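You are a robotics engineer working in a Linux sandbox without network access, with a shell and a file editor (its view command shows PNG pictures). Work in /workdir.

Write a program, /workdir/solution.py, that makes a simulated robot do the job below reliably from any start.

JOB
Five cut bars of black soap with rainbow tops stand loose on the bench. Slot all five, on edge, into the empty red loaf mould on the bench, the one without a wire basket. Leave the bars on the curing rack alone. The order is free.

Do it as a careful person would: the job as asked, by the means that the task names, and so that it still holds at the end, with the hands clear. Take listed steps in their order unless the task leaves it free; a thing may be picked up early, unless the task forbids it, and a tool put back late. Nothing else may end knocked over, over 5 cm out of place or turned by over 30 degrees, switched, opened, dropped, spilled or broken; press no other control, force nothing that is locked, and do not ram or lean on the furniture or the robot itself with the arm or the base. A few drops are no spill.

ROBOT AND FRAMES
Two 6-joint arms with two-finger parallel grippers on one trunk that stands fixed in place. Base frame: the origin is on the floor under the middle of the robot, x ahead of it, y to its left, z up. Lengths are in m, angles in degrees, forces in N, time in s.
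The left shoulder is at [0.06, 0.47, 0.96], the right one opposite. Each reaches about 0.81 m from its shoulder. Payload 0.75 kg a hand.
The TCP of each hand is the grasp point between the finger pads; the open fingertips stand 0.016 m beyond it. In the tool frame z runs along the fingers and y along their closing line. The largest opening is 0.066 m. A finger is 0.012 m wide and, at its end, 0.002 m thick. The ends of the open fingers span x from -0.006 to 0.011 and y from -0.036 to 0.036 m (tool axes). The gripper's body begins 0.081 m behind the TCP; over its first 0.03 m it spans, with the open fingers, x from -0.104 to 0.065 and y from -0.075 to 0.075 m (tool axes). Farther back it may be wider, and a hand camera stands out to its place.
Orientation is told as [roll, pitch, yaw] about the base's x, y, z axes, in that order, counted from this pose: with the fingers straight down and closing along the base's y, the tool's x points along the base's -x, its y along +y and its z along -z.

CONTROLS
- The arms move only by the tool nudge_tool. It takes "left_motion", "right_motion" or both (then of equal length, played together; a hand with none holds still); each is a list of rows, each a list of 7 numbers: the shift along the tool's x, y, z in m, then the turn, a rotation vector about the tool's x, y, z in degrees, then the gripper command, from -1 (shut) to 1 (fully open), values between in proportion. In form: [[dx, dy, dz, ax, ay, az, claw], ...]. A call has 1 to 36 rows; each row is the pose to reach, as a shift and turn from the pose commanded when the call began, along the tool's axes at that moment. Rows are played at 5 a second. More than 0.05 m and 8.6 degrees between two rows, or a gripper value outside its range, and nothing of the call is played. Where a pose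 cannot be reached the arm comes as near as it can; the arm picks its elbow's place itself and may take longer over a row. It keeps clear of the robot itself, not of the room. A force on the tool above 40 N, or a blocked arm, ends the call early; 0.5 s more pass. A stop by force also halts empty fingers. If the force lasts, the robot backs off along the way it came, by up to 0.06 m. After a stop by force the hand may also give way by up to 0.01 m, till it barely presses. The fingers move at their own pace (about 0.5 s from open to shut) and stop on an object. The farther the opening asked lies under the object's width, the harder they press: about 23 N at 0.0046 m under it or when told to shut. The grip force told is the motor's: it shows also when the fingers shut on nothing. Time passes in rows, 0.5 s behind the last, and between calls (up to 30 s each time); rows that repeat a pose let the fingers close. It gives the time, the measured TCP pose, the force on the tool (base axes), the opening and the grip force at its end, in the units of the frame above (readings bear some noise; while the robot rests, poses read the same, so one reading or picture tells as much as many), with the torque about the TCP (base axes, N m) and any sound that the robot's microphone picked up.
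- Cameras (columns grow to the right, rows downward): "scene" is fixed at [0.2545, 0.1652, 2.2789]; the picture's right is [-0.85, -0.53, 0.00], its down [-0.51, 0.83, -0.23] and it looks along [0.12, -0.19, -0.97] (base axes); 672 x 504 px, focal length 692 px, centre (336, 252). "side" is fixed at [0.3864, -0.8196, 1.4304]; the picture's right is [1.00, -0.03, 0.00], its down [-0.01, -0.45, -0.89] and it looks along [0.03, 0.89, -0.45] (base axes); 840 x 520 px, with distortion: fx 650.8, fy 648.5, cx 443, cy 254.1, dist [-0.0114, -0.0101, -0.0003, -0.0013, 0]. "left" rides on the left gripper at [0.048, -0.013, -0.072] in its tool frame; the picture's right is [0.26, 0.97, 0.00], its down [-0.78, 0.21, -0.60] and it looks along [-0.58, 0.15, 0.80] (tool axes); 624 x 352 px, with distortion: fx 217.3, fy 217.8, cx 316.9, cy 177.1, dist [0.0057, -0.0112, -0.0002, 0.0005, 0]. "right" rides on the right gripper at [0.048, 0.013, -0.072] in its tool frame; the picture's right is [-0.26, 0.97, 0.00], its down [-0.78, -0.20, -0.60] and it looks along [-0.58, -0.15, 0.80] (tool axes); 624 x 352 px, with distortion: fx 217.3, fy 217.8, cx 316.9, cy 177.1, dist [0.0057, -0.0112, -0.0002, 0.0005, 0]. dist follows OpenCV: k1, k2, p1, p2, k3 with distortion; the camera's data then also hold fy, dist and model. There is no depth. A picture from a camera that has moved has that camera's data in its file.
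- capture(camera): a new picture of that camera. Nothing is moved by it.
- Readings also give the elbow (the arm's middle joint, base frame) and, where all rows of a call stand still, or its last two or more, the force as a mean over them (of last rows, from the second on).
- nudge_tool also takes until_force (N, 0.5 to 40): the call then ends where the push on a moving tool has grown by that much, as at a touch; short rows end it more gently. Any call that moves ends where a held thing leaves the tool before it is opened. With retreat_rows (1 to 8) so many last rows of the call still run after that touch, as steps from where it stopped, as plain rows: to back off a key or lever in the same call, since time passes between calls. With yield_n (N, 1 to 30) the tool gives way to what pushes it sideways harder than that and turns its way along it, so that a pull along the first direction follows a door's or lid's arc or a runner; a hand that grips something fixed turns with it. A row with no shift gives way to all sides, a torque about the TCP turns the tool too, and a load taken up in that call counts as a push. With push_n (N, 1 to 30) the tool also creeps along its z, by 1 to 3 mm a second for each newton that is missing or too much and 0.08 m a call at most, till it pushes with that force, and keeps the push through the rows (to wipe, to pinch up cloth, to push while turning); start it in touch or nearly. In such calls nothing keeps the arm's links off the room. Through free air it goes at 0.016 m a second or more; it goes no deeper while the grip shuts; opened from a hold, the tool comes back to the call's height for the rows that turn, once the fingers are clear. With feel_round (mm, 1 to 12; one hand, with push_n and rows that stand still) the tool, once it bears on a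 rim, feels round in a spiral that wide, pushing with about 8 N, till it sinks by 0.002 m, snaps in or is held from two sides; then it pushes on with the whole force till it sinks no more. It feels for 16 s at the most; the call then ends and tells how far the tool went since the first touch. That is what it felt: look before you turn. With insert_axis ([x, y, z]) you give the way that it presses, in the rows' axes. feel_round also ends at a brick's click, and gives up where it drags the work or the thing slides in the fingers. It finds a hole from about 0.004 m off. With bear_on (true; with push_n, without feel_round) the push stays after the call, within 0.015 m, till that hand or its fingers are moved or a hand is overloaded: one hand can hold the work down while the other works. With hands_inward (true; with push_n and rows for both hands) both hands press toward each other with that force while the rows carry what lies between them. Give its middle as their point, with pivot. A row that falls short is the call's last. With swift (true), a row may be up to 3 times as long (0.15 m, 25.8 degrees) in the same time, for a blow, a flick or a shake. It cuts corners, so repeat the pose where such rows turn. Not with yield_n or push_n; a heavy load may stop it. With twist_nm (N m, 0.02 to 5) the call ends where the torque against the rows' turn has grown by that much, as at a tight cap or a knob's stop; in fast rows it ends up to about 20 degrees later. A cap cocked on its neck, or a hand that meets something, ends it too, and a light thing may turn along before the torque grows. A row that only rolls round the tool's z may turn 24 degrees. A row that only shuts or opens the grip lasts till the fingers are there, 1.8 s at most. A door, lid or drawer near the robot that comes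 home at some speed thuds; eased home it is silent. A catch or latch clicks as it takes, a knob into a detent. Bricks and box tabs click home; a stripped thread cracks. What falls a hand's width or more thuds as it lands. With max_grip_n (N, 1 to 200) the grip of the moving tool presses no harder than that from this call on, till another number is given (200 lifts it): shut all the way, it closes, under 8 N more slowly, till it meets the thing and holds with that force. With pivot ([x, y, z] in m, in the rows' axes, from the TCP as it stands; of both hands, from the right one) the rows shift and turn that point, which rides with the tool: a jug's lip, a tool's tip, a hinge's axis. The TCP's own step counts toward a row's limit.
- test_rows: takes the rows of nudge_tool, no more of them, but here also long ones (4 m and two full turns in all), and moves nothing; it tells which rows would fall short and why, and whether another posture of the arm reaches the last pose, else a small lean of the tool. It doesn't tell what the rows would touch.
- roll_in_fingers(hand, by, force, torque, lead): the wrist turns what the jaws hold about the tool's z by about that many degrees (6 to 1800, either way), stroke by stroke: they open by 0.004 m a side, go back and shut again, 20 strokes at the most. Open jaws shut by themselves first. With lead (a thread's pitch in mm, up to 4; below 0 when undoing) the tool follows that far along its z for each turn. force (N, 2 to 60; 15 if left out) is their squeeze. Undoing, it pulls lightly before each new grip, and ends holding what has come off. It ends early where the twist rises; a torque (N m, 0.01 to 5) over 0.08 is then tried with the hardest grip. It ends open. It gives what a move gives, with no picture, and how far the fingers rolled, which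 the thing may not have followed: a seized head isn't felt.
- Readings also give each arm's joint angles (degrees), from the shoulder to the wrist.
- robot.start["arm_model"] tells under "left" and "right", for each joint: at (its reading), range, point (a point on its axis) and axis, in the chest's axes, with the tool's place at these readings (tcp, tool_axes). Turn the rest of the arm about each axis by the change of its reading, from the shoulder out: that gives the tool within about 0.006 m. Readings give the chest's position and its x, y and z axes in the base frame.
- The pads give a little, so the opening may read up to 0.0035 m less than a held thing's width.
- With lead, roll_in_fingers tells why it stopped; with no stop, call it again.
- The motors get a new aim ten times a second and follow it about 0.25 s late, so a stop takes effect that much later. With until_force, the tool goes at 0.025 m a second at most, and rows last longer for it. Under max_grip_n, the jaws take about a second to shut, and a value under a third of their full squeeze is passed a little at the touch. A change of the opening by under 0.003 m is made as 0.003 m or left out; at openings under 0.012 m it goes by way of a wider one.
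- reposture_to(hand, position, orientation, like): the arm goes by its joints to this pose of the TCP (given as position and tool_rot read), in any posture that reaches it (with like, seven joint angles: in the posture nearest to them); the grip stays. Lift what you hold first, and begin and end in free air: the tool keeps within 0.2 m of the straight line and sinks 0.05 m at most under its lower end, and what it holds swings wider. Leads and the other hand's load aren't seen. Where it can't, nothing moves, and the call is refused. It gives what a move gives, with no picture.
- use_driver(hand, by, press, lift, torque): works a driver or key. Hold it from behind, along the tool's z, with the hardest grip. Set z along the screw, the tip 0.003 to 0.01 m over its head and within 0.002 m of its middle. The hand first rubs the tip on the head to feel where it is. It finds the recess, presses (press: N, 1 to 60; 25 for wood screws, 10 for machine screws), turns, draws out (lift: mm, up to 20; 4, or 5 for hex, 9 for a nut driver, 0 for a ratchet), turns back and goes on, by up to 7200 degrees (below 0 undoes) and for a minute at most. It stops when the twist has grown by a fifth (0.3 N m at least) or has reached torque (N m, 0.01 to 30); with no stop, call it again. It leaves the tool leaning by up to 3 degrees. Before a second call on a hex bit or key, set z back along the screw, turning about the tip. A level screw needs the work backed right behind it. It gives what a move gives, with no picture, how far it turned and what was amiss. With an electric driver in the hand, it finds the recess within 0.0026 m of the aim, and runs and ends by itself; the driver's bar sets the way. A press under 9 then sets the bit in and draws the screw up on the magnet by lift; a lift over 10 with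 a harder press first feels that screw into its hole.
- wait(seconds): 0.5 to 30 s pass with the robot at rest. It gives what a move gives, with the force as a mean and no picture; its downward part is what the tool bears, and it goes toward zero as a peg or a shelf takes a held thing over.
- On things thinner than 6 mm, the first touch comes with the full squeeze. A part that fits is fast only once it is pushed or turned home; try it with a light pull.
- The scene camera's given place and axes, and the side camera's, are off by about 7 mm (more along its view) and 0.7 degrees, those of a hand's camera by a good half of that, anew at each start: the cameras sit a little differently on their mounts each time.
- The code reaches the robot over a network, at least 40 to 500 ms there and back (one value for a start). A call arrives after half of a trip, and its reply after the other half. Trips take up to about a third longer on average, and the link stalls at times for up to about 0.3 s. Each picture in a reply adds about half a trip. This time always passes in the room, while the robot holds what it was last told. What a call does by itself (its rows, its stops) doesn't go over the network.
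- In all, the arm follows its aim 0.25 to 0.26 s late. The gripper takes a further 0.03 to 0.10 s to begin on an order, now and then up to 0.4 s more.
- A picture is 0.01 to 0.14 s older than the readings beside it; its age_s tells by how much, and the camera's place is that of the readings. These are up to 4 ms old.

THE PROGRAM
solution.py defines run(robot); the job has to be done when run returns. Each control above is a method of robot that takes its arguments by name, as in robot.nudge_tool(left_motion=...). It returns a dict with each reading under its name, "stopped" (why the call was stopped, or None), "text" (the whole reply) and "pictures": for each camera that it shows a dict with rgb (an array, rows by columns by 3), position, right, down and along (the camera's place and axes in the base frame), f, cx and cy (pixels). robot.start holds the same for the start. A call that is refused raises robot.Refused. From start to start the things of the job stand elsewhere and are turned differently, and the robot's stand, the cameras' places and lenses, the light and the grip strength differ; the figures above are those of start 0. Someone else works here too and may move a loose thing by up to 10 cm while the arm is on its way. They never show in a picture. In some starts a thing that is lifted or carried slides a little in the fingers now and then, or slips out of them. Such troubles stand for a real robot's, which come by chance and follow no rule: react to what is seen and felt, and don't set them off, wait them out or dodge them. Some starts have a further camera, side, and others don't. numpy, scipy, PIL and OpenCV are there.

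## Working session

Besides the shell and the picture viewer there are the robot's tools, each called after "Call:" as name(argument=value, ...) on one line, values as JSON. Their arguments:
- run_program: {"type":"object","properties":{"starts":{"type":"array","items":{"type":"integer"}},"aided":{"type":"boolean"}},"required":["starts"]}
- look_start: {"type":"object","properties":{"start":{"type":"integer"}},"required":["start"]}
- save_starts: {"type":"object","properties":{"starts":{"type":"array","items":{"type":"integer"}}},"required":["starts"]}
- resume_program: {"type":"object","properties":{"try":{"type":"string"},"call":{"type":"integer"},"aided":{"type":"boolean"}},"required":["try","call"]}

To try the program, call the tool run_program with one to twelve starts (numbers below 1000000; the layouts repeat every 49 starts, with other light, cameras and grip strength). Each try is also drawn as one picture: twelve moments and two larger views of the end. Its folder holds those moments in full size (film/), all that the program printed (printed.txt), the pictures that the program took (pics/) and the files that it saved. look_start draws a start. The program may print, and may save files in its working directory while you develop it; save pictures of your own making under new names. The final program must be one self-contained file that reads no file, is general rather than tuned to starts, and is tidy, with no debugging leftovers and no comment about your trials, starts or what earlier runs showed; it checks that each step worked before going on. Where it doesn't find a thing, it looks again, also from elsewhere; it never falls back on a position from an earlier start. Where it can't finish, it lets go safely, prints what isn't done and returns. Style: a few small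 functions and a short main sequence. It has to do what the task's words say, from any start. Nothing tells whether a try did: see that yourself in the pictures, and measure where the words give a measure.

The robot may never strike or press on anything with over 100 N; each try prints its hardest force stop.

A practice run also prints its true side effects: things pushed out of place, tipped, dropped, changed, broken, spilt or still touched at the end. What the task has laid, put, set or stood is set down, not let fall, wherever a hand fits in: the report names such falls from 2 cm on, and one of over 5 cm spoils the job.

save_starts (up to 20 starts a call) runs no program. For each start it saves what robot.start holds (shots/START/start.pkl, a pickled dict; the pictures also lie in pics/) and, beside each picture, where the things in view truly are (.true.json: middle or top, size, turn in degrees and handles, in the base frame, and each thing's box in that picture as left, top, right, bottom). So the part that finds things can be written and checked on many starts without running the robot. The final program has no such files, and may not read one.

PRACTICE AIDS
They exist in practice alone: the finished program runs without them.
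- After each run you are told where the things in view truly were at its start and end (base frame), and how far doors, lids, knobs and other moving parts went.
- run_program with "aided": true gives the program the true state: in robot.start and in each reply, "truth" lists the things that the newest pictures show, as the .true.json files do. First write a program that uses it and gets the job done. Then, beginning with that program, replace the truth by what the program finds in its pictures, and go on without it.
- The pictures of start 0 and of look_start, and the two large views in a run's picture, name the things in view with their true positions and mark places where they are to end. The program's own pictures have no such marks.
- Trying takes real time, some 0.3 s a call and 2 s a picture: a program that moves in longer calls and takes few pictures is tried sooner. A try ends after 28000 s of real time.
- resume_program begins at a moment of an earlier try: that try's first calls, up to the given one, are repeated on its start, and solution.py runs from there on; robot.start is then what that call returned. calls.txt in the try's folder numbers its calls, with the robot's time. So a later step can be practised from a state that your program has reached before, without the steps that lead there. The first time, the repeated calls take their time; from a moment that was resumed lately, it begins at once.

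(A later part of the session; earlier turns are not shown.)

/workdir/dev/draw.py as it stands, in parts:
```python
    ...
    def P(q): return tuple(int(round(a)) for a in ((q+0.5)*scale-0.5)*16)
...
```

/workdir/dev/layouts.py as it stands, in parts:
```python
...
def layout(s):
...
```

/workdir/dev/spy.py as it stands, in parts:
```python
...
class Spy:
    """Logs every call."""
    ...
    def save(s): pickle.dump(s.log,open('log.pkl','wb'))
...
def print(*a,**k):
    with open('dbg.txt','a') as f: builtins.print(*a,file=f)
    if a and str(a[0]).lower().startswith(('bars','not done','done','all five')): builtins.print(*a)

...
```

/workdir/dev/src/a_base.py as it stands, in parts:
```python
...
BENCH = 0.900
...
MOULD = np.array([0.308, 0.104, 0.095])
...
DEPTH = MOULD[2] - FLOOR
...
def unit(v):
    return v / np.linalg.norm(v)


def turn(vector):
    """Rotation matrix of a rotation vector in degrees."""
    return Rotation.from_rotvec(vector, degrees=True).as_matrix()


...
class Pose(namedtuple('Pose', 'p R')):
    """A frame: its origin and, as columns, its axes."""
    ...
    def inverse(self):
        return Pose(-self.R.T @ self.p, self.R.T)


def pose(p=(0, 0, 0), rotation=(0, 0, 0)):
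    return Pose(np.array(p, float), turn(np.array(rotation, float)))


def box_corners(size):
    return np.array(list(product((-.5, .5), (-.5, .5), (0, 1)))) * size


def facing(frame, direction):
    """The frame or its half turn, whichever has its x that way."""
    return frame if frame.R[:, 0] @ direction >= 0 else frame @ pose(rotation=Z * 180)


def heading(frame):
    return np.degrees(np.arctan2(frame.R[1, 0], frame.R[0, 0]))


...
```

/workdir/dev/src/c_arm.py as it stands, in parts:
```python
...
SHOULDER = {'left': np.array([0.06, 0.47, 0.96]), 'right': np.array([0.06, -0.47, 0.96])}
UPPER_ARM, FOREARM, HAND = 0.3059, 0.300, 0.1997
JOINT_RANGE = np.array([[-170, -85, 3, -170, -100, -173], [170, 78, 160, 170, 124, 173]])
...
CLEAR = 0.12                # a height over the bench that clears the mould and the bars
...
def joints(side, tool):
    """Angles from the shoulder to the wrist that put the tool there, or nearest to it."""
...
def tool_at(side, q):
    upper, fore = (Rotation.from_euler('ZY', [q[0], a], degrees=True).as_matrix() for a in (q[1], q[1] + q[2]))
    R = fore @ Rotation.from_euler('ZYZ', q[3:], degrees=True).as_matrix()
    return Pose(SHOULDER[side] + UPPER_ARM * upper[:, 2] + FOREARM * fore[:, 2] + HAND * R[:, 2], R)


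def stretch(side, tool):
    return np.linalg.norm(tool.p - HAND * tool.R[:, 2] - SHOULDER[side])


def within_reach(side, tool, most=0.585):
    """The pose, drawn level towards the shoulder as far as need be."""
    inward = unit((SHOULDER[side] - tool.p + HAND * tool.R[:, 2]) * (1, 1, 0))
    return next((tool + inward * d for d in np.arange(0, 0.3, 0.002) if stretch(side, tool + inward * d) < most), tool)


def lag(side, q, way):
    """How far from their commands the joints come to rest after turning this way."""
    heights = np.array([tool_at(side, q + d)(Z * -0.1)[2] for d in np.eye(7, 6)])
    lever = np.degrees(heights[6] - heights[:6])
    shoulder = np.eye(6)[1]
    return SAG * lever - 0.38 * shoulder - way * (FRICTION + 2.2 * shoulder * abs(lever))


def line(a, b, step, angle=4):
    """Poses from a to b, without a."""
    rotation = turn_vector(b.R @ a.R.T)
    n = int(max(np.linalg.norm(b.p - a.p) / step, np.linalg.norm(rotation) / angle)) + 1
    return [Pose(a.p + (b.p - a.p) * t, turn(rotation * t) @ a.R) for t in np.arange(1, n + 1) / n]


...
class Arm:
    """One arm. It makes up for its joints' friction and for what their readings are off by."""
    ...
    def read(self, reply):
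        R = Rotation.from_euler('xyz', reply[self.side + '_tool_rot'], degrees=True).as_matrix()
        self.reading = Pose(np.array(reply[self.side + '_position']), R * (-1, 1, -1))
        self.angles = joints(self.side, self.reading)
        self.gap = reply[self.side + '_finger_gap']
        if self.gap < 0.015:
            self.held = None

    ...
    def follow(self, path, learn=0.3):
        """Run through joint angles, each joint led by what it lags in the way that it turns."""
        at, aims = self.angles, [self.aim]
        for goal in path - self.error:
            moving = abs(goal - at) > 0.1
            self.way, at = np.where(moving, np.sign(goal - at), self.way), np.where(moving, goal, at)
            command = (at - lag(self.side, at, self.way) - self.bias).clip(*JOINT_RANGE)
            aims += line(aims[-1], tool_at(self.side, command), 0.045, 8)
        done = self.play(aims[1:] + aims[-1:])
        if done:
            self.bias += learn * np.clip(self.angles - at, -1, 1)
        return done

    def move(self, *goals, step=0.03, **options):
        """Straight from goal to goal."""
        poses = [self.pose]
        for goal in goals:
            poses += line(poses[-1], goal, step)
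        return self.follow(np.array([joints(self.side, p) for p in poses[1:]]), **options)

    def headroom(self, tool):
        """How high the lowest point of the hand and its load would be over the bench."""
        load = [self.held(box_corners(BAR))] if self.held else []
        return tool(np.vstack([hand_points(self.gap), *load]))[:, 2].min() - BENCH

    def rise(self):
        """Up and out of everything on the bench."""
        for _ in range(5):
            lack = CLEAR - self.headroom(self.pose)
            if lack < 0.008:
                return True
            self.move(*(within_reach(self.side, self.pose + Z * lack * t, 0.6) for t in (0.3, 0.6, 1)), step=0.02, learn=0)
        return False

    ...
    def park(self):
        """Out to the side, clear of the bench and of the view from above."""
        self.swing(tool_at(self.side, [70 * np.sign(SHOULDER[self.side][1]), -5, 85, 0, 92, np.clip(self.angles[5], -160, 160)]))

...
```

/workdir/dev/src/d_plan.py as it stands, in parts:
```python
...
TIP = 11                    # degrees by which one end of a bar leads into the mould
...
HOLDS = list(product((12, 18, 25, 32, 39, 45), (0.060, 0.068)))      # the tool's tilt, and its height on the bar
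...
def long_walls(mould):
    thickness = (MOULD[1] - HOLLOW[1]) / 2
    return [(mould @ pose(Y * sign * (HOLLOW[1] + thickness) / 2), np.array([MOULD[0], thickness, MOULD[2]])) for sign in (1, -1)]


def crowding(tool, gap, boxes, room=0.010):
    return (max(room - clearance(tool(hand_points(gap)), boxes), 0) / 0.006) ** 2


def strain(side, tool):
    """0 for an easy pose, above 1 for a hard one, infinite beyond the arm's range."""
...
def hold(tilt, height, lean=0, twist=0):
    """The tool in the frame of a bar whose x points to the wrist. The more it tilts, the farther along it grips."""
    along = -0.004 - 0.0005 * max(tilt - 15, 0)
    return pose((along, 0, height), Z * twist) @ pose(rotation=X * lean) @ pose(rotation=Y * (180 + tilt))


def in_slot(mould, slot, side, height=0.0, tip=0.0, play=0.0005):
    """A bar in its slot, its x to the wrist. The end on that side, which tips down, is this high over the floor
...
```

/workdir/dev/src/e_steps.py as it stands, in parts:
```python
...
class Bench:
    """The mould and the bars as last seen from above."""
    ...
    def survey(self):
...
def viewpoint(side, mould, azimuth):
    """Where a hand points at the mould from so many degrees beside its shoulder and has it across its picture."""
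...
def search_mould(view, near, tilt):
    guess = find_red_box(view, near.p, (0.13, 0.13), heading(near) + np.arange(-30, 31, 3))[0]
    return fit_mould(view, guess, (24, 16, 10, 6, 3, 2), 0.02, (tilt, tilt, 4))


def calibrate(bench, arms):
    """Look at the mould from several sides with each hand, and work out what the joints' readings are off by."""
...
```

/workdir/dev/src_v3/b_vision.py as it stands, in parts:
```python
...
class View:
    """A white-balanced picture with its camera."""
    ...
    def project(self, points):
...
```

```bash
cd /workdir/dev; cat src/e_steps.py; cat spy.py; cat sm.py; cat exp.sh
```

```text
# ---------------------------------------------------------------- the steps

def is_in(mould, bar):
    return np.all(abs(mould.inverse()(bar.p)[:2]) < HOLLOW[:2] / 2)


class Bench:
    """The mould and the bars as last seen from above."""

    def __init__(self, robot):
        self.robot = robot
        self.offset = np.zeros(3)           # from where the scene camera sees a thing to where the hands find it
        self.view, self.mould, self.bars, self.slotted = None, None, [], []
        self.front = np.inf                 # the bench is known to reach this near

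    def survey(self):
        view = self.view = View(self.robot.capture(camera='scene')['pictures']['scene'])
        view.camera += self.offset
        mould, score = find_red_box(view, (0.42, 0), (0.25, 0.4), np.arange(-90, 90, 4))
        mould = fit_mould(view, mould, (10, 6, 4), (0.03, 0.03, 0), (0, 0, 8))[0]
        self.mould = facing(mould, self.mould.R[:, 0] if self.mould else X)
        bars = find_rainbows(view, (0.42, 0), (0.33, 0.6))
        self.slotted = [bar for bar in bars if is_in(mould, bar)]
        self.bars = [bar for bar in bars if not is_in(mould, bar) and is_cut(view, bar)]
        self.front = min([self.front] + [bar.p[0] for bar in self.bars[:5] if self.offset.any() and not self.slotted])
        shot('scene', view, [(mould, MOULD, None)] + [(b, BAR, None) for b in self.bars + self.slotted])  #D
        print('SURVEY call', self.robot.n, 'score %.2f' % score, 'loose', len(self.bars), 'in', len(self.slotted), 'offset', np.round(self.offset * 1e3))  #D
        return score > 0.35


def viewpoint(side, mould, azimuth):
    """Where a hand points at the mould from so many degrees beside its shoulder and has it across its picture."""
    inward = turn(Z * azimuth) @ unit((mould.p - SHOULDER[side]) * (1, 1, 0))
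    pointing = unit(0.9 * inward - Z)
    along = mould.R[:, 0] * np.sign(mould.R[:, 0] @ np.cross(Z, inward))
    across = unit(along - pointing * (along @ pointing))
    tool = Pose(mould(Z * MOULD[2]) - 0.21 * pointing, np.array([np.cross(across, pointing), across, pointing]).T)
    ways = [tool @ pose(rotation=Z * (half - 15 * np.sign(SHOULDER[side][1]))) for half in (0, 180)]
    return within_reach(side, min(ways, key=lambda way: abs(abs(joints(side, way)[5]) - 100)))


def search_mould(view, near, tilt):
    guess = find_red_box(view, near.p, (0.13, 0.13), heading(near) + np.arange(-30, 31, 3))[0]
    return fit_mould(view, guess, (24, 16, 10, 6, 3, 2), 0.02, (tilt, tilt, 4))


def calibrate(bench, arms):
    """Look at the mould from several sides with each hand, and work out what the joints' readings are off by."""
    sightings = []
    for k, arm in enumerate(arms):
        views = []
        for azimuth in (-35, 0, 35):
            arm.swing(viewpoint(arm.side, bench.mould, azimuth))
            views.append(arm.look())
            seen, marks = search_mould(views[-1], bench.mould, 4)
            shot('cal', views[-1], [(seen, MOULD, marks)])  #D
            print('   cal', arm.side, len(marks), fmt(bench.mould.inverse() @ seen), np.round(arm.angles))  #D
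            if len(marks) > 90:
                sightings.append((k, arm.angles, (arm.pose @ arm.mount).inverse() @ seen))
        arm.find_fingers(views)
        arm.park()

    def misses(x):
        rim = bench.mould @ pose((*x[12:14] * 0.015, MOULD[2]), Z * x[14])
        errors = x[:12].reshape(2, 6) * JOINT_DOUBT
        seen = [rim.inverse() @ tool_at(arms[k].side, q + errors[k]) @ arms[k].mount @ mould for k, q, mould in sightings]
        return np.concatenate([x, *(np.r_[s(Z * MOULD[2]) / 0.002, turn_vector(s.R) / 0.4] for s in seen)])

    x = least_squares(misses, np.zeros(15), loss='soft_l1').x
    for arm, error in zip(arms, x[:12].reshape(2, 6)):
        arm.error = error * JOINT_DOUBT
    bench.offset += bench.mould.R[:, :2] @ x[12:14] * 0.015
    print('   errors', [np.round(a.error, 1) for a in arms], 'mould', np.round(bench.mould.p + bench.offset, 3), 'rms', np.round(np.sqrt((misses(x)[15:].reshape(-1, 6) ** 2).mean(1)), 1))  #D


def pick(bench, arm, bar, grip):
    """Look at a bar from close by, grip it from above and lift it."""
    def tool(height=0):
        return facing(bar, grip.way) @ grip.tool + Z * height

    arm.claw = 1.0
    arm.swing(within_reach(arm.side, tool(0.085)))
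    view = arm.look()
    near = [b for b in find_rainbows(view, bar.p, (0.05, 0.05), 0.001) if b.R[:, 0] @ bar.R[:, 0] > 0.97]
    if not near or apart(near[0], bar) > 0.02:
        shot('hover_none', view, [(bar, BAR, None)])  #D
        print('   hover: none', [fmt(bar.inverse() @ b) for b in near])  #D
        return False
    seen, marks = fit_bar(view, near[0], (6, 3, 2), (0.005, 0.005, 0.002), (0, 0, 2))
    shot('hover', view, [(seen, BAR, marks)])  #D
    print('   hover', fmt(bar.inverse() @ seen), len(marks))  #D
    bench.bars = [other for other in bench.bars if other is not bar]
    bar = seen
    arm.fingers(grip.gap)
    arm.move(within_reach(arm.side, tool(0.065)), tool(0.04))
    view = arm.look()
    seen, marks = fit_bar(view, bar, (6, 3, 2), 0.002, (0, 0, 1))
    shot('near', view, [(seen, BAR, marks)])  #D
    print('   near', fmt(bar.inverse() @ seen), len(marks), 'tool', fmt(tool(0.04).inverse() @ arm.pose))  #D
    bar = seen
    arm.move(tool(), step=0.012, learn=0)
    print('   down', np.round(facing(bar, grip.way).R.T @ (arm.pose.p - tool().p) * 1e3, 1))  #D
    if arm.pose.p[2] - tool().p[2] < 0.006:
        arm.fingers(0)
        if 0.021 < arm.gap < 0.030:
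            arm.take(bar)
            print('   take', fmt(grip.tool @ facing(arm.held, -X)), 'gap', arm.gap, 'y %.1f' % (arm.held(Z * RIDGE_Z)[1] * 1e3))  #D
        else:
            arm.fingers(grip.gap)
    arm.rise()
    return bool(arm.held)


def let_go(arm, shift=0):
    arm.fingers(0.034)
    arm.held = None
    arm.move(arm.pose + shift + Z * 0.03, step=0.015, learn=0)
    arm.rise()


def sight(arm, mould, reaches, shift, least_ends):
    """The mould as the hand sees it past the bar that it holds; None if either doesn't show."""
    view = arm.look()
    if not (arm.held and arm.track(view)):
        shot('untracked', view, [])  #D
        print('   UNTRACKED' if arm.held else '   LOST')  #D
        return None
    seen, marks = fit_mould(view, mould, reaches, (shift, shift, 0.003), (0.5, 0.5, 1.5))
    sides, ends = (np.sum(abs(marks[:, k]) == MOULD[k] / 2) for k in (1, 0))
    tag = 'high' if least_ends else 'low'  #D
    shot(tag, view, [(seen, MOULD, marks), (arm.pose @ arm.held, BAR, None)])  #D
    print('  ', tag, fmt(mould.inverse() @ seen), '%d/%d' % (sides, ends))  #D
    return upright(seen, MOULD[2]) if sides >= 20 and ends >= least_ends else None


def insert(bench, arm, slot):
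    """Dip one end of the held bar into the mould, lay it against its wall, swing the other end in and lower the bar."""
    def tool(height, tip=0, play=0.0005, at=slot):
        return in_slot(mould, at, arm.side, height, tip, play) @ facing(arm.held, -X).inverse()

    def arrived(height):
        if not (arm.held and arm.track(arm.look())):
            return False
        miss = in_slot(mould, slot, arm.side, height).inverse() @ arm.pose @ facing(arm.held, -X)
        print('   miss', fmt(miss))  #D
        return miss.p[2] < 0.008 and abs(turn_vector(miss.R)[1]) < 6

    def state(tag):  #D
        report(bench, arm, tag, in_slot(mould, slot, arm.side), mould)  #D

    mould = bench.mould
    back, rim = in_slot(mould, slot, arm.side).R[:, 0], mould(Z * MOULD[2])
    arm.swing(within_reach(arm.side, drawn_back(tool(0.145, at=(slot[0] * 0.3, 3)), back, rim)))
    mould = sight(arm, mould, (16, 10, 6, 3, 2), 0.01, 12)
    if not mould or placing_cost(arm.side, facing(arm.held, -X).inverse(), mould, slot) > 40:
        print('   COSTLY' if mould else '   NOMOULD')  #D
        return False
    arm.move(within_reach(arm.side, drawn_back(tool(DEPTH + 0.016, TIP, 0.006), back, rim - back * MOULD[1] / 2), 0.598), step=0.02)
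    mould = sight(arm, mould, (6, 3, 2), 0.003, 0)
    if not mould:
        return False
    arm.move(tool(DEPTH + 0.012, TIP, 0.006), tool(DEPTH + 0.006, TIP, 0.006), step=0.008)
    state('pre ')  #D
    if arm.held and arm.move(tool(DEPTH - 0.0065, TIP, 0.005), tool(DEPTH - 0.0065, TIP, -0.003),
                             tool(DEPTH - 0.007, TIP * 0.2, -0.004), tool(DEPTH - 0.014, 0, -0.004),
                             tool(DEPTH - 0.03), step=0.003, learn=0) and arrived(DEPTH - 0.03):
        state('in  ')  #D
        arm.move(tool(-0.003), step=0.008, learn=0)
        if arrived(0):
            state('down')  #D
            let_go(arm, mould.R[:, 0] * 0.0004 * slot[1])
            state('left')  #D
            return True
    state('FAIL')  #D
    shot('fail', arm.look(), [(mould, MOULD, None)])  #D
    return False


def set_aside(bench, arm, slot):
    """Stand the held bar on a bare part of the bench."""
    tool = facing(arm.held, -X).inverse()
    tilt = np.degrees(np.arctan2(-tool.R[0, 2], -tool.R[2, 2]))
    tool = Pose(tool.p, turn(Y * min(52 - tilt, 0)) @ tool.R)
    place = spare_place(arm.side, tool, bench, slot)
    print('   ASIDE', fmt(place))  #D
    if arm.swing(within_reach(arm.side, place @ tool + Z * 0.125)):
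        arm.move(place @ tool + Z * 0.025, step=0.02)
        arm.move(place @ tool + Z * -0.006, step=0.005, learn=0)
        let_go(arm)


def run(robot):
    robot = Spy(robot)  #D
    arms = {side: Arm(robot, side) for side in SHOULDER}
    for arm in arms.values():
        arm.park()
    bench, slots = Bench(robot), None
    bench.survey()
    calibrate(bench, list(arms.values()))
    for _ in range(10):
        if not bench.survey() or not bench.bars or slots == ():
            break
        rows = [(bench.mould, slots)] if slots else [(bench.mould @ pose(rotation=Z * half), row)
                                                     for half in (0, 180) for row in SLOT_ROWS]
        bench.mould, row, bar, grip, direct = plan(bench.bars, rows)
        arm = arms[grip.side]
        print(' PLAN', grip.side, 'bar', np.round(bar.p[:2], 3), 'grip', fmt(grip.tool @ pose(rotation=Y * 180)), 'gap %.3f' % grip.gap, 'slot', row[0], 'direct' if direct else 'RELAY')  #D
        pick(bench, arm, bar, grip)
        for _ in range(3 if direct else 0):
            if arm.held and insert(bench, arm, row[0]):
                slots = row[1:]
            if arm.held:
                arm.park()
                bench.survey()
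        if arm.held:
            set_aside(bench, arm, row[0])
        arm.park()
    robot.save()  #D
    print('bars in the mould:', len(bench.slotted))
    verdict(robot)  #D


import pickle
class Spy:
    """Logs every call."""
    def __init__(s,robot):
        s.robot=robot; s.start=robot.start; s.Refused=robot.Refused; s.log=[('start',None,robot.start)]; s.last=dict(robot.start); s.n=0
    def __getattr__(s,name):
        def call(**k):
            r=getattr(s.robot,name)(**k); s.n+=1; s.last.update(r); s.log.append((name,k,r))
            if r.get('stopped'): print('   STOP',s.n,r['stopped'])
            extra=[l for l in r.get('text','').split('\n') if l and not l.startswith(('left_','right_','left joints','right joints','chest','clock','force stops'))and 'stops so far' not in l]
            if extra and name!='capture': print('   TEXT',s.n,' '.join(extra)[:200])
            return r
        return call
    def save(s): pickle.dump(s.log,open('log.pkl','wb'))
    def truth(s,name): return [t for t in s.last.get('truth',[]) if t['name']==name]
_shots=[0]
def shot(tag,view,items):
    _shots[0]+=1
    cv2.imwrite('v%03d_%s.jpg'%(_shots[0],tag),overlay(view,items)[:,:,::-1])
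def fmt(P): return '[%s | %s]'%(' '.join('%.1f'%a for a in P.p*1e3),' '.join('%.1f'%a for a in turn_vector(P.R)))
def report(bench,arm,tag,slot,mould):
    robot=bench.robot; o=['    ',tag]
    if arm.held: o+=['est',fmt(slot.inverse()@arm.pose@facing(arm.held,-X))]
    B=robot.truth('bar of rainbow soap'); M=robot.truth('empty loaf mould')
    if B and M:
        b=min(B,key=lambda t:np.linalg.norm(t['centre']-arm.pose.p+Z*0.02)); m=M[0]
        F=facing(pose(m['centre'],Z*m['yaw']),mould.R[:,0]); q=F.inverse()(b['centre'])
        o+=['true along %d across %d z %d tilt %s yaw %d'%(q[0]*1e3,round(q[1]*1e3*np.sign(F.R[:,1]@slot.R[:,0])),round((b['centre'][2]-0.942)*1e3),b.get('tilt'),(b['yaw']-m['yaw'])%180-90),'M',m['centre'],m['yaw']]
    print(*o)
import builtins
def print(*a,**k):
    with open('dbg.txt','a') as f: builtins.print(*a,file=f)
    if a and str(a[0]).lower().startswith(('bars','not done','done','all five')): builtins.print(*a)

def verdict(robot):
    B=robot.truth('bar of rainbow soap'); M=robot.truth('empty loaf mould')
    if not (B and M): return
    m=M[0]; F=pose(m['centre'],Z*m['yaw']); o=[]
    for b in B:
        q=F.inverse()(b['centre'])
        o.append('in%d/%d/%d'%(q[0]*1e3,round((b['centre'][2]-0.942)*1e3),b['tilt']) if abs(q[0])<.15 and abs(q[1])<.045 else 'OUT%s/%d'%(b['centre'],b['tilt']))
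    m0=[t for t in robot.start['truth'] if t['name']=='empty loaf mould']
    print('VERDICT',*sorted(o),'mould moved',np.round((np.array(m['centre'])-m0[0]['centre'])[:2]*1e3) if m0 else '',m['yaw']-m0[0]['yaw'] if m0 else '')
import sys,glob,re
for d in sorted(glob.glob('/workdir/runs/%s_*'%sys.argv[1]),key=lambda d:int(d.split('start')[1])):
    try: L=open(d+'/dbg.txt').read().split('\n')
    except FileNotFoundError: print(d,'no dbg'); continue
    o=[d.split('/')[-1]]
    for l in L:
        w=l.split()
        if not w: continue
        if w[0]=='PLAN': o.append('|'+w[1][0]+('' if 'direct' in l else 'RELAY'))
        elif w[0]=='SURVEY': o.append('(%s)'%'/'.join(re.findall(r'(?:loose|in|flat) (\d)',l)))
        elif w[0] in('high','low'): o.append(w[0][0]+w[-1])
        elif w[0]=='STOP': o.append('STOP%s:%s'%(w[1],'slip' if 'left the tool' in l else ' '.join(w[2:6])))
        elif w[0] in('FAIL','NOMOULD','UNTRACKED','LOST','COSTLY','ASIDE','hover:','RAISE','TURN','NOFLAT','NEAR','BADGRIP'): o.append(w[0])
        elif w[0]=='left': o.append('ok')
        elif w[0]=='VERDICT': o.append('\n    '+l)
    print(*o)
#!/bin/bash
cd /workdir/dev; (cat src/[a-f]_*.py draw.py spy.py; echo "$2"; cat $1) > ../solution.py; python3 -m py_compile ../solution.py
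```

View /workdir/start0/pics/000_scene.png

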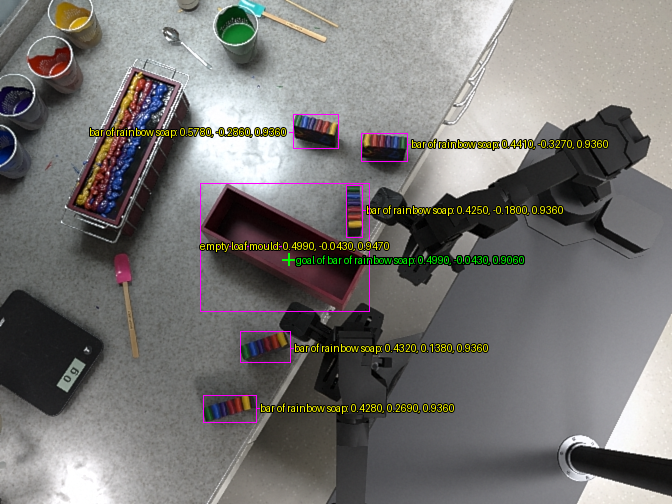

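```bash
cd /workdir/dev; cat layouts.py t_st.py t_plan.py show.py draw.py t_f.py; python3 sm.py 032; nproc; ls /workdir/runs | tail -20
```

```text
import pickle,json,glob,numpy as np
def layout(s):
    th={}
    for f in glob.glob(f'/workdir/shots/{s}/pics/*.true.json'):
        for t in json.load(open(f))['things']:
            th[(t['name'],tuple(t.get('centre',t.get('top',[0]))))]=t
    m=[t for t in th.values() if t['name']=='empty loaf mould'][0]
    b=[t for t in th.values() if t['name']=='bar of rainbow soap']
    return m,b,list(th.values())
exec(''.join(open('/workdir/dev/'+f).read() for f in ('src/a_base.py','src/b_vision.py','src/c_arm.py','src/d_plan.py')))
from layouts import layout
def bend(d): return 2*np.degrees(np.arccos(min(d/0.6059,1)))
rows=[]
for s in range(49):
    m,b,_=layout(s); mould=facing(pose((*m['centre'][:2],BENCH),Z*m['yaw']),X); o=[]
    for along,lean,shift in ((0.06,14,0),(0.06,14,0.022),(0.06,14,0.045),(0.048,18,0.045)):
        r=[]
        for side in SHOULDER:
            best=0
            for held in HOLDS:
                H=hold(*held); seated=in_slot(mould,(along,lean),side)@H
                if crowding(seated,0.033,long_walls(mould),0.007)>0.5: continue
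                top=in_slot(mould,(along-shift,lean),side,DEPTH-0.01)@H
                best=max(best,min(bend(stretch(side,top)),bend(stretch(side,seated))))
            r.append(best)
        o.append('%2d/%2d'%(max(r),min(r)))
    rows.append((o[0],s,m['centre'][:2],round(heading(mould)),o))
for r in sorted(rows)[:16]: print(*r[1:])
for held in HOLDS: 
    mould=pose((0.4,0,BENCH)); print(held,[round(1e3*clearance((in_slot(mould,(0,l),'left')@hold(*held))(hand_points(0.033)),long_walls(mould)),1) for l in (6,14,18)],end='; ')
import sys,pickle,time
exec(''.join(open('/workdir/dev/'+f).read() for f in ('src/a_base.py','src/b_vision.py','src/c_arm.py','src/d_plan.py')))
from layouts import layout
from types import SimpleNamespace as NS
is_bare=lambda *a:True
for s in [int(a) for a in sys.argv[1:]]:
    m,b,_=layout(s); t0=time.time()
    mould=pose((*m['centre'][:2],BENCH),Z*m['yaw']); bars=[pose((*t['centre'][:2],BENCH),Z*t['yaw']) for t in b]
    rows=[(mould@pose(rotation=Z*h),r) for h in (0,180) for r in SLOT_ROWS]; o=[]
    for _ in range(9):
        if not bars: break
        mould,slots,bar,g,direct=plan(bars,rows)
        if not o: o.append('%d%s'%(slots[0][1],'R' if mould.R[0,0]<-.5 else ''))
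        T=facing(bar,g.way)@g.tool; cl=clearance(T(hand_points(g.gap)),obstacles(bars,bar)+[(mould,MOULD)])
        tilt=np.degrees(np.arcsin(g.tool.R[2,0]/np.hypot(g.tool.R[2,0],g.tool.R[2,2]))); lean=np.degrees(np.arcsin(g.tool.R[2,1])); H=hold(tilt,g.tool.p[2])
        bars=[x for x in bars if x is not bar]
        t='%s%.0f%s%s%s'%(g.side[0],tilt,'h' if g.tool.p[2]>0.065 else '','/%.0f'%lean if abs(lean)>1 else '',' c%d'%(cl*1e3) if cl<0.006 else '')
        if direct: o.append(t+' %.1f'%placing_cost(g.side,H,mould,slots[0],obstacles(bars))); slots=slots[1:]
        else:
            p=spare_place(g.side,H,NS(bars=bars,mould=mould,view=None,front=min(t["centre"][0] for t in b)),slots[0]); bars.append(p); o.append('RELAY '+t+' %.2f,%.2f'%tuple(p.p[:2]))
        rows=[(mould,slots)]
    print('%2d'%s,'%.0fs'%(time.time()-t0),' | '.join(o),flush=True)
import sys,glob,cv2
sys.path.insert(0,'/workdir/dev')
from mont import mont
run=glob.glob('/workdir/runs/%s*'%sys.argv[1])[0]; f=sorted(glob.glob(run+'/v*.jpg'))
sel=[x for x in f if any(a in x.split('/')[-1] for a in sys.argv[2].split(','))]
a,b=(int(x) for x in sys.argv[3].split(':')) if len(sys.argv)>3 else (0,99)
ims=[]
for x in sel[a:b]:
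    i=cv2.imread(x)[:,:,::-1].copy(); i=cv2.resize(i,None,fx=704/i.shape[0],fy=704/i.shape[0]); cv2.putText(i,x.split('/')[-1],(10,40),0,1.3,(255,255,0),3); ims.append(i)
mont(ims,3 if len(ims)>4 else 2,'/tmp/z.png',0.5 if len(ims)>4 else 0.7)
def overlay(view, items, scale=2):
    im=cv2.resize((np.clip(view.rgb+(1-view.free[...,None])*[0,0,0.12],0,1)**0.7*255).astype(np.uint8),None,fx=scale,fy=scale,interpolation=cv2.INTER_CUBIC)
    def P(q): return tuple(int(round(a)) for a in ((q+0.5)*scale-0.5)*16)
    for frame,size,marks in items:
        C=box_corners(size)
        for a,b in product(C,C):
            if np.count_nonzero(a-b)==1 and (b-a).sum()>0:
                U=view.project(frame(np.linspace(a,b,12)))
                for u,v in zip(U,U[1:]): cv2.line(im,P(u),P(v),(0,255,255),1,cv2.LINE_AA,4)
        if marks is not None:
            for m in marks: cv2.circle(im,P(m[3:5]),32,(255,255,0),-1,cv2.LINE_AA,4)
    return im
import sys,pickle,glob,re
exec(''.join(open('/workdir/dev/'+f).read() for f in ('src/a_base.py','src/b_vision.py','src/c_arm.py')))
L=pickle.load(open(glob.glob('/workdir/runs/%s*/log.pkl'%sys.argv[1])[0],'rb')); side=sys.argv[2]; a,b=int(sys.argv[3]),int(sys.argv[4])
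for n,(name,k,r) in enumerate(L):
    if not a<=n<=b or name=='capture': continue
    if name=='nudge_tool' and side+'_motion' not in k or name=='reposture_to': continue
    q=r[side+'_joint angles']; p=np.array(r[side+'_position']); rows=k[side+'_motion']
    print(n,'rows',len(rows),'d',np.round(np.array(rows[-1][:3])*1e3).astype(int),'p',np.round(p*1e3).astype(int),'q',np.round(q).astype(int)[[0,1,3,4,5,6]],'F',np.round(r[side+'_contact_force']).astype(int),'gap',r[side+'_finger_gap'],(r['stopped'] or '')[8:15],'OOR' if 'out of reach' in r['text'] else '')
032_start8 (5/0) (5/0) |l h45/29 l45/19 ok (4/1) |l h76/65 l44/30 ok (3/2) |r h66/51 l58/40 ok (2/3) |r h50/41 l55/34 ok (1/4) |r h67/52 l51/18 ok (0/5)
032_start9 (5/0) (5/0) |r h60/56 l64/35 ok (4/1) |r h57/41 l44/16 ok (3/2) |r h78/60 l45/14 ok (2/3) |l h75/38 l65/38 FAIL (1/3) h92/51 l36/13 FAIL (1/3) h86/56 l68/26 FAIL (1/3) ASIDE (2/3) |r h74/67 l45/34 ok (1/4) |l h35/30 l33/9 FAIL (0/4) h64/24 l54/4 FAIL (0/4) h52/24 l52/5 FAIL (0/4) ASIDE (1/4) |l h37/32 l10/7 (0/4) h37/32 l22/10 FAIL (0/4) h32/31 l0/3 (0/4) ASIDE (1/4) |l h36/32 l0/5 (0/4) h38/30 l0/8 (0/4) h37/33 l10/7 (0/4) ASIDE (1/4) |r h57/52 l27/0 ok (0/5)
032_start10 (5/0) (5/0) |r h101/78 l71/44 ok (4/1) |r h94/73 l67/44 ok (3/2) |r h86/69 l63/43 ok (2/3) |l h59/59 l44/32 ok (1/4) |l h61/51 l25/5 ok (0/5)
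032_start38 (4/0) (4/0) |l h75/50 l70/29 STOP48:stopped in row 3 FAIL STOP53:stopped in row 2 STOP55:stopped in row 3 STOP57:stopped in row 4 STOP59:stopped in row 4 STOP61:stopped in row 3 (2/0) STOP65:stopped in row 3 STOP67:stopped in row 3 STOP70:stopped in row 3 h65/51 l68/27 STOP79:stopped in row 3 FAIL STOP83:stopped in row 7 STOP85:stopped in row 3 STOP87:stopped in row 5 STOP89:stopped in row 6 STOP91:stopped in row 4 (3/0) STOP94:stopped in row 5 STOP96:stopped in row 5 STOP98:stopped in row 5 STOP100:stopped in row 3 STOP102:stopped in row 6 h0/0 NOMOULD STOP105:stopped in row 5 STOP107:stopped in row 6 (3/0) ASIDE STOP115:stopped in row 4 STOP117:stopped in row 3 STOP120:stopped in row 4 STOP122:stopped in row 3 (3/0) |r h55/47 l37/1 ok (2/1) |l h78/61 l26/11 ok (1/2) |rRELAY ASIDE (2/2) |l STOP216:stopped in row 4 STOP219:stopped in row 3 STOP222:stopped in row 3 h25/0 NOMOULD STOP226:stopped in row 3 STOP229:stopped in row 3 STOP231:stopped in row 4 (0/1) STOP235:stopped in row 3 STOP238:stopped in row 3 STOP241:stopped in row 3 h38/0 NOMOULD STOP244:stopped in row 4 STOP246:stopped in row 4 STOP248:stopped in row 4 STOP250:stopped in row 3 STOP253:stopped in row 3 STOP255:stopped in row 4 (0/0) STOP258:stopped in row 3 STOP261:stopped in row 3 STOP264:stopped in row 3 h20/14 l5/3 (0/2) ASIDE (1/2) |l h82/66 l31/32 ok (0/3)
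032_start43 (5/0) (5/0) |l STOP38:slip (5/0) |l h46/42 l49/39 FAIL (4/0) h67/33 COSTLY (4/0) h51/17 COSTLY (4/0) ASIDE (5/0) |rRELAY ASIDE (5/0) |l h45/41 l56/38 ok (4/1) |l h97/75 l39/35 ok (3/2) |l h96/59 l40/34 ok (2/3) |rRELAY ASIDE (2/3) |l STOP224:stopped in row 4 STOP226:stopped in row 3 STOP229:stopped in row 4 h22/6 NOMOULD (1/3) h42/32 l55/34 ok (1/4) |r h65/49 l61/21 FAIL (0/4) h61/43 COSTLY (0/4) h80/39 COSTLY (0/4) ASIDE (1/4) |l STOP312:stopped in row 4 h36/29 l49/10 ok
032_start44 (5/0) (5/0) |r h66/62 l54/35 ok (4/1) |r h58/55 l61/33 FAIL (3/1) h52/52 l62/29 FAIL STOP85:stopped in row 4 (3/1) h49/48 COSTLY (3/1) ASIDE (4/1) |r h56/56 l61/31 FAIL (3/1) h15/27 NOMOULD (3/1) h9/29 NOMOULD (3/1) ASIDE STOP148:stopped in row 8 (4/1) |r h55/54 l60/32 ok (3/2) |r h51/52 l44/30 ok (2/3) |l h38/28 l0/30 (1/3) h40/31 l0/30 (1/3) h41/30 l0/30 (1/3) ASIDE (2/3) |l h37/31 l0/31 (1/3) h36/29 l0/31 (1/3) h37/26 l0/31 (1/3) ASIDE (2/3) |l h35/30 l0/29 (1/3) h39/27 l0/29 (1/3) h38/27 l0/30 (1/3) ASIDE (2/3) |l h37/32 l0/29 (1/3) h36/26 l0/31 (1/3) h41/31 l0/31 (1/3) ASIDE (2/3) |l h35/30 l0/29 (1/3) h38/28 l0/30 (1/3) h39/28 l0/29 (1/3) ASIDE
2
023_start3
024_start3
025_start3
026_start3
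027_start3
028_start3
029_start3
030_start3
031_start4
031_start5
031_start6
031_start7
031_start8
031_start9
032_start10
032_start38
032_start43
032_start44
032_start8
032_start9
```

```bash
cd /workdir/dev; cp -r src src_v4; cat > t_st2.py <<'EOF'
exec(''.join(open('/workdir/dev/'+f).read() for f in ('src/a_base.py','src/b_vision.py','src/c_arm.py','src/d_plan.py')))
from layouts import layout
def bend(d): return 2*np.degrees(np.arccos(min(d/0.6059,1)))
rows=[];picks=[]
for s in range(49):
    m,b,_=layout(s); mould=facing(pose((*m['centre'][:2],BENCH),Z*m['yaw']),X); o=[]
    for entry,along,lean in ((0.097,0.097,6),(0.06,0.06,14),(0.024,0.024,14),(-0.012,0.024,14),(-0.012,-0.012,14),(-0.048,-0.012,14),(-0.096,-0.096,3)):
        r=[]
        for side in SHOULDER:
            best=0
            for held in HOLDS:
                H=hold(*held); seated=in_slot(mould,(along,lean),side)@H
                if crowding(seated,0.033,long_walls(mould),0.007)>0.5: continue
                top=in_slot(mould,(entry,lean),side,DEPTH+0.008,TIP)@H; top2=in_slot(mould,(entry,lean),side,DEPTH-0.014)@H
                best=max(best,min(bend(stretch(side,t)) for t in (top,top2,seated)))
            r.append(best)
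        o.append('%2d/%2d'%(max(r),min(r)))
    rows.append((o[1],s,m['centre'][:2],round(heading(mould)),o))
    bars=[pose((*t['centre'][:2],BENCH),Z*t['yaw']) for t in b]
    for bar in bars:
        best=0
        for side,held,lean,way in product(SHOULDER,HOLDS[::2],(0,8,-8,16,-16),(1,-1)):
            T=facing(bar,way*bar.R[:,0])@hold(*held,lean)
            if strain(side,T)<np.inf and crowding(T,0.04,[(mould,MOULD)])<1: best=max(best,bend(stretch(side,T+Z*0.03)))
        picks.append((round(best),s))
for r in sorted(rows)[:18]: print(*r[1:4],*r[4])
print(sorted(picks)[:40])
EOF
python3 t_st2.py
```

```text
38 [0.491, -0.028] 15  0/ 0  0/ 0 24/18 41/31 43/31 56/39 63/49
44 [0.485, 0.0] 0  0/ 0  0/ 0 29/29 43/43 43/43 53/53 61/61
0 [0.499, -0.043] 3  0/ 0 13/ 0 37/ 0 50/17 50/17 60/34 67/45
25 [0.464, -0.034] 4  0/ 0 32/ 0 47/25 57/38 57/38 66/48 72/56
9 [0.442, -0.027] 9  0/ 0 34/28 49/39 60/47 60/47 69/54 75/61
17 [0.454, -0.027] -1  0/ 0 38/ 0 50/30 59/43 59/43 67/53 73/61
32 [0.391, -0.004] 86 68/ 0 42/33 49/22 61/ 0 61/ 0 71/ 0 76/ 0
10 [0.416, 0.056] -20 25/ 0 44/31 57/37 68/40 68/40 77/43 82/52
5 [0.453, 0.034] 8 25/ 0 45/ 0 55/21 62/39 62/39 68/51 74/59
34 [0.485, 0.1] 0  9/ 0 45/ 0 57/ 0 67/ 0 67/ 0 75/ 0 80/23
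15 [0.408, -0.023] 7 24/19 47/41 58/50 67/56 67/56 74/62 80/69
42 [0.404, -0.001] -1 27/22 47/45 56/55 64/63 64/63 70/69 76/76
8 [0.445, 0.039] 6 29/ 0 48/ 0 57/25 65/41 65/41 71/52 77/59
35 [0.437, -0.044] 1 23/ 0 48/ 5 58/31 67/43 67/43 74/51 80/59
19 [0.443, 0.041] 6 31/ 0 49/ 0 58/25 66/41 66/41 72/51 78/59
46 [0.488, -0.119] 80 20/ 0 49/ 0 60/ 0 70/ 0 70/ 0 77/ 0 83/ 0
1 [0.435, -0.05] 0 28/ 0 50/ 0 60/28 68/41 68/41 75/50 81/58
41 [0.435, -0.05] 0 28/ 0 50/ 0 60/28 68/41 68/41 75/50 81/58
[(0, 21), (41, 41), (43, 31), (44, 44), (46, 34), (49, 19), (52, 24), (57, 17), (61, 35), (62, 5), (62, 37), (62, 43), (63, 10), (63, 36), (63, 48), (64, 36), (67, 47), (68, 25), (69, 8), (69, 23), (69, 26), (70, 0), (70, 25), (70, 29), (71, 23), (71, 41), (74, 1), (74, 12), (75, 17), (75, 34), (76, 44), (76, 47), (77, 4), (77, 20), (77, 21), (77, 30), (78, 39), (79, 20), (79, 33), (79, 45)]
```

```bash
cd /workdir/dev; python3 - <<'EOF'
import re
p='src/c_arm.py'; s=open(p).read()
s=s.replace("def within_reach(side, tool, most=0.585):","def within_reach(side, tool, most=0.55):")
s=s.replace('''def line(a, b, step, angle=4):''','''def stairs(at, step, way):
    """A step of the joints in parts, each with the ways in which they turn.

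    In a nearly straight arm, the friction of shoulder and elbow reads as a great force while they turn opposite ways.
    So there they take turns, the one that lifts first."""
    if at[2] + min(step[2], 0) > 50 or way[1] == way[2]:
        return [(step, way)]
    senses = sorted(set(way[1:3][step[1:3] != 0])) or [way[1]]
    count = int(min(abs(step[1]), abs(step[2]) / 2)) + 1
    parts = []
    for sense in senses:
        ways = np.r_[way[0], sense, sense, way[3:]]
        share = np.where(np.isin(range(6), (1, 2)), way == sense, 1 / len(senses))
        parts += [(0 * step, ways), (share * step / count, ways)]
    return parts * count


def line(a, b, step, angle=4):''')
s=s.replace('''            moving = abs(goal - at) > 0.1
            self.way, at = np.where(moving, np.sign(goal - at), self.way), np.where(moving, goal, at)
            command = (at - lag(self.side, at, self.way) - self.bias).clip(*JOINT_RANGE)
            aims += line(aims[-1], tool_at(self.side, command), 0.045, 8)
''','''            step = np.where(abs(goal - at) > 0.1, goal - at, 0)
            for part, self.way in stairs(at, step, np.where(step, np.sign(step), self.way)):
                at = at + part
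                command = (at - lag(self.side, at, self.way) - self.bias).clip(*JOINT_RANGE)
                aims += line(aims[-1], tool_at(self.side, command), 0.045, 8)
''')
s=s.replace('''        for _ in range(5):
            lack = CLEAR - self.headroom(self.pose)
            if lack < 0.008:
                return True
            self.move(*(within_reach(self.side, self.pose + Z * lack * t, 0.6) for t in (0.3, 0.6, 1)), step=0.02, learn=0)
        return False''','''        start = self.pose
        most = max(stretch(self.side, start), 0.585)
        for _ in range(4):
            lack = CLEAR - self.headroom(self.pose)
            if lack < 0.008:
                return True
            heights = self.pose.p[2] - start.p[2] + lack * np.array([0.3, 0.6, 1])
            self.move(*(within_reach(self.side, start + Z * h, most) for h in heights), step=0.02, learn=0)
        return False''')
open(p,'w').write(s)

p='src/e_steps.py'; s=open(p).read()
a=s.index('def viewpoint('); b=s.index('def search_mould(')
s=s[:a]+'''def viewpoint(side, mould, azimuth):
    """Where a hand points at the mould from so many degrees beside its shoulder and has it across its picture."""
    inward = turn(Z * azimuth) @ unit((mould.p - SHOULDER[side]) * (1, 1, 0))
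    middle = mould(Z * MOULD[2] * 0.75)
    wrist = middle - 0.44 * unit(0.9 * inward - Z) - SHOULDER[side]
    wrist = SHOULDER[side] + unit(wrist) * np.clip(np.linalg.norm(wrist), 0.35, 0.54)
    pointing = unit(middle - wrist)
    along = mould.R[:, 0] * np.sign(mould.R[:, 0] @ np.cross(Z, inward))
    across = unit(along - pointing * (along @ pointing))
    tool = Pose(wrist + HAND * pointing, np.array([np.cross(across, pointing), across, pointing]).T)
    ways = [tool @ pose(rotation=Z * (half + 15 * np.sign(SHOULDER[side][1]))) for half in (0, 180)]
    return min(ways, key=lambda way: abs(abs(joints(side, way)[5]) - 100))


'''+s[b:]
open(p,'w').write(s)
EOF
cat > t_vp.py <<'EOF'
exec(''.join(open('/workdir/dev/'+f).read() for f in ('src/a_base.py','src/b_vision.py','src/c_arm.py','src/d_plan.py','src/e_steps.py')))
from layouts import layout
import pickle
st=pickle.load(open('/workdir/shots/0/start.pkl','rb'))
class R: start=st; Refused=Exception
R.reposture_to=lambda **k:1/0
for s in (0,38,32,46,9,7,3,21):
    m,b,_=layout(s); mould=facing(pose((*m['centre'][:2],BENCH),Z*m['yaw']),X)
    for side in SHOULDER:
        arm=Arm(R,side); v=View(st['pictures'][side]); eye=arm.reading.inverse()@v.camera; o=[]
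        for az in (-35,0,35):
            T=viewpoint(side,mould,az); v.camera=T@eye; P=v.project(mould(box_corners(MOULD)))
            o.append('q%s c%d-%d r%d-%d h%.2f'%(np.round(joints(side,T)).astype(int),P[:,0].min(),P[:,0].max(),P[:,1].min(),P[:,1].max(),arm.headroom(T)))
        print(s,side[0],*o)
EOF
python3 t_vp.py
```

```text
0 l q[ -28   27   54  -36   71 -105] c183-453 r11-127 h0.22 q[ -49   16   66    0   56 -135] c204-468 r7-135 h0.22 q[ -71   27   54   36   71 -160] c230-475 r3-139 h0.20
0 r q[ 69  22  58 -36  78 143] c152-403 r7-142 h0.21 q[ 44   4  80   0  54 125] c161-419 r5-136 h0.22 q[20 22 58 36 78 95] c178-444 r9-126 h0.23
38 l q[ -27   26   54  -36   74 -113] c180-449 r10-126 h0.22 q[ -49   13   70    0   56 -145] c195-463 r8-131 h0.22 q[ -71   26   54   36   74 -173] c220-472 r4-140 h0.21
38 r q[ 70  23  57 -36  79 129] c148-407 r6-142 h0.21 q[ 46   5  79   0  54 114] c162-411 r3-135 h0.22 q[ 22  23  57  36  79 -93] c181-472 r-27-113 h0.22
32 l q[-28  15  67 -37  78 173] c151-403 r10-143 h0.21 q[-55  -3  86   0  54 152] c160-417 r6-136 h0.23 q[-82  15  67  37  78 120] c176-442 r10-128 h0.24
32 r q[  82   14   68  -37   78 -114] c194-462 r9-131 h0.24 q[  55   -4   88    0   54 -144] c221-472 r5-136 h0.22 q[  28   14   68   37   78 -164] c226-484 r8-143 h0.21
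46 l q[ -35   30   54  -38   62 -173] c155-396 r4-143 h0.20 q[-54  25  54   0  57 160] c162-422 r7-137 h0.23 q[-73  30  54  38  62 130] c176-443 r12-134 h0.21
46 r q[  68   11   72  -38   78 -119] c189-456 r9-127 h0.23 q[  39   -7   91    0   55 -154] c213-472 r6-137 h0.23 q[  11   11   72   38   78 -178] c230-481 r9-143 h0.22
9 l q[ -29   25   54  -36   79 -111] c182-446 r10-124 h0.23 q[ -52    6   77    0   55 -143] c197-464 r8-132 h0.22 q[ -76   25   54   36   79 -167] c224-469 r4-134 h0.21
9 r q[ 75  16  65 -37  78 144] c151-403 r8-142 h0.21 q[ 49  -1  85   0  54 124] c161-419 r5-136 h0.22 q[23 16 65 37 78 92] c177-443 r9-127 h0.23
7 l q[-16  -1  85 -39  82 100] c164-454 r-26-109 h0.22 q[ -51  -21  101    0   58 -120] c217-471 r5-136 h0.22 q[ -86   -1   85   39   82 -147] c227-482 r10-143 h0.21
7 r q[  85   25   54  -36   77 -176] c160-421 r5-137 h0.21 q[ 62   9  74   0  55 155] c178-444 r9-126 h0.23 q[ 39  25  54  36  77 123] c191-461 r9-131 h0.23
3 l q[-30  11  72 -38  78 -91] c187-453 r9-126 h0.23 q[ -58   -8   91    0   55 -126] c211-471 r6-136 h0.22 q[ -87   11   72   38   78 -151] c230-479 r7-142 h0.21
3 r q[  87   11   72  -38   78 -173] c161-417 r4-136 h0.22 q[ 58  -7  90   0  55 152] c176-442 r9-127 h0.23 q[ 30  11  72  38  78 114] c191-459 r9-129 h0.24
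21 l q[ -34   22   58  -36   78 -107] c183-448 r10-122 h0.23 q[ -58    4   80    0   54 -140] c200-466 r8-133 h0.22 q[ -82   22   58   36   78 -165] c227-470 r4-135 h0.21
21 r q[ 82   7  76 -38  79 164] c158-401 r4-138 h0.21 q[ 52 -11  94   0  55 135] c164-428 r6-134 h0.22 q[22  7 76 38 79 96] c183-448 r9-121 h0.23
```

```bash
cd /workdir/dev; python3 - <<'EOF'
p='src/e_steps.py'; s=open(p).read()
s=s.replace("middle = mould(Z * MOULD[2] * 0.75)","middle = mould(Z * MOULD[2])")
s=s.replace("np.sign(mould.R[:, 0] @ np.cross(Z, inward))\n    across","np.sign(mould.R[:, 0] @ np.cross(inward, Z))\n    across")
s=s.replace('''    ways = [tool @ pose(rotation=Z * (half + 15 * np.sign(SHOULDER[side][1]))) for half in (0, 180)]
    return min(ways, key=lambda way: abs(abs(joints(side, way)[5]) - 100))
''','''    return tool_at(side, joints(side, tool @ pose(rotation=Z * 15 * np.sign(SHOULDER[side][1]))).clip(-165, 165))
''')
open(p,'w').write(s)
EOF
python3 t_vp.py | cut -c1-175 | head -8
cat > x_cal.py <<'EOF'
def run(robot):
    robot = Spy(robot)
    arms = {side: Arm(robot, side) for side in SHOULDER}
    for arm in arms.values():
        arm.park()
    bench = Bench(robot)
    bench.survey()
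    calibrate(bench, list(arms.values()))
    bench.survey()
    robot.save()
EOF
./exp.sh x_cal.py ""
```

```text
0 l q[ -28   25   54  -37   71 -106] c194-443 r28-135 h0.23 q[ -49   17   60    0   61 -135] c216-461 r21-138 h0.24 q[ -71   25   54   37   71 -161] c242-477 r16-143 h0.22
0 r q[ 69  22  54 -36  81 141] c147-388 r12-137 h0.23 q[ 44   4  75   0  59 125] c166-407 r19-138 h0.24 q[20 22 54 36 81 97] c186-432 r25-132 h0.25
38 l q[ -27   25   54  -36   73 -114] c190-439 r27-132 h0.24 q[ -49   13   64    0   60 -145] c208-454 r23-135 h0.25 q[ -71   25   54   36   73 -165] c239-472 r-4-129 h0.22
38 r q[ 70  22  54 -36  80 -53] c244-489 r12-138 h0.23 q[ 46   5  74   0  59 114] c164-398 r17-136 h0.24 q[22 22 54 36 80 89] c177-425 r23-136 h0.24
32 l q[-28  16  61 -36  82 165] c145-390 r-3-127 h0.24 q[-55  -2  81   0  59 152] c165-405 r18-138 h0.25 q[-82  16  61  36  82 123] c185-430 r23-132 h0.26
32 r q[  82   15   62  -37   82 -117] c206-453 r22-135 h0.26 q[  55   -3   82    0   59 -144] c233-470 r16-137 h0.25 q[28 15 62 37 82 19] c147-390 r11-135 h0.24
46 l q[ -35   28   54  -38   62 -165] c162-388 r8-159 h0.22 q[-54  23  54   0  57 161] c168-409 r20-143 h0.24 q[-73  28  54  38  62 131] c183-431 r28-143 h0.22
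46 r q[  68   12   66  -37   82 -122] c201-446 r23-132 h0.26 q[  39   -7   85    0   59 -154] c226-467 r18-139 h0.25 q[  11   12   66   37   82 -165] c242-488 r-18-119 h0.24
```

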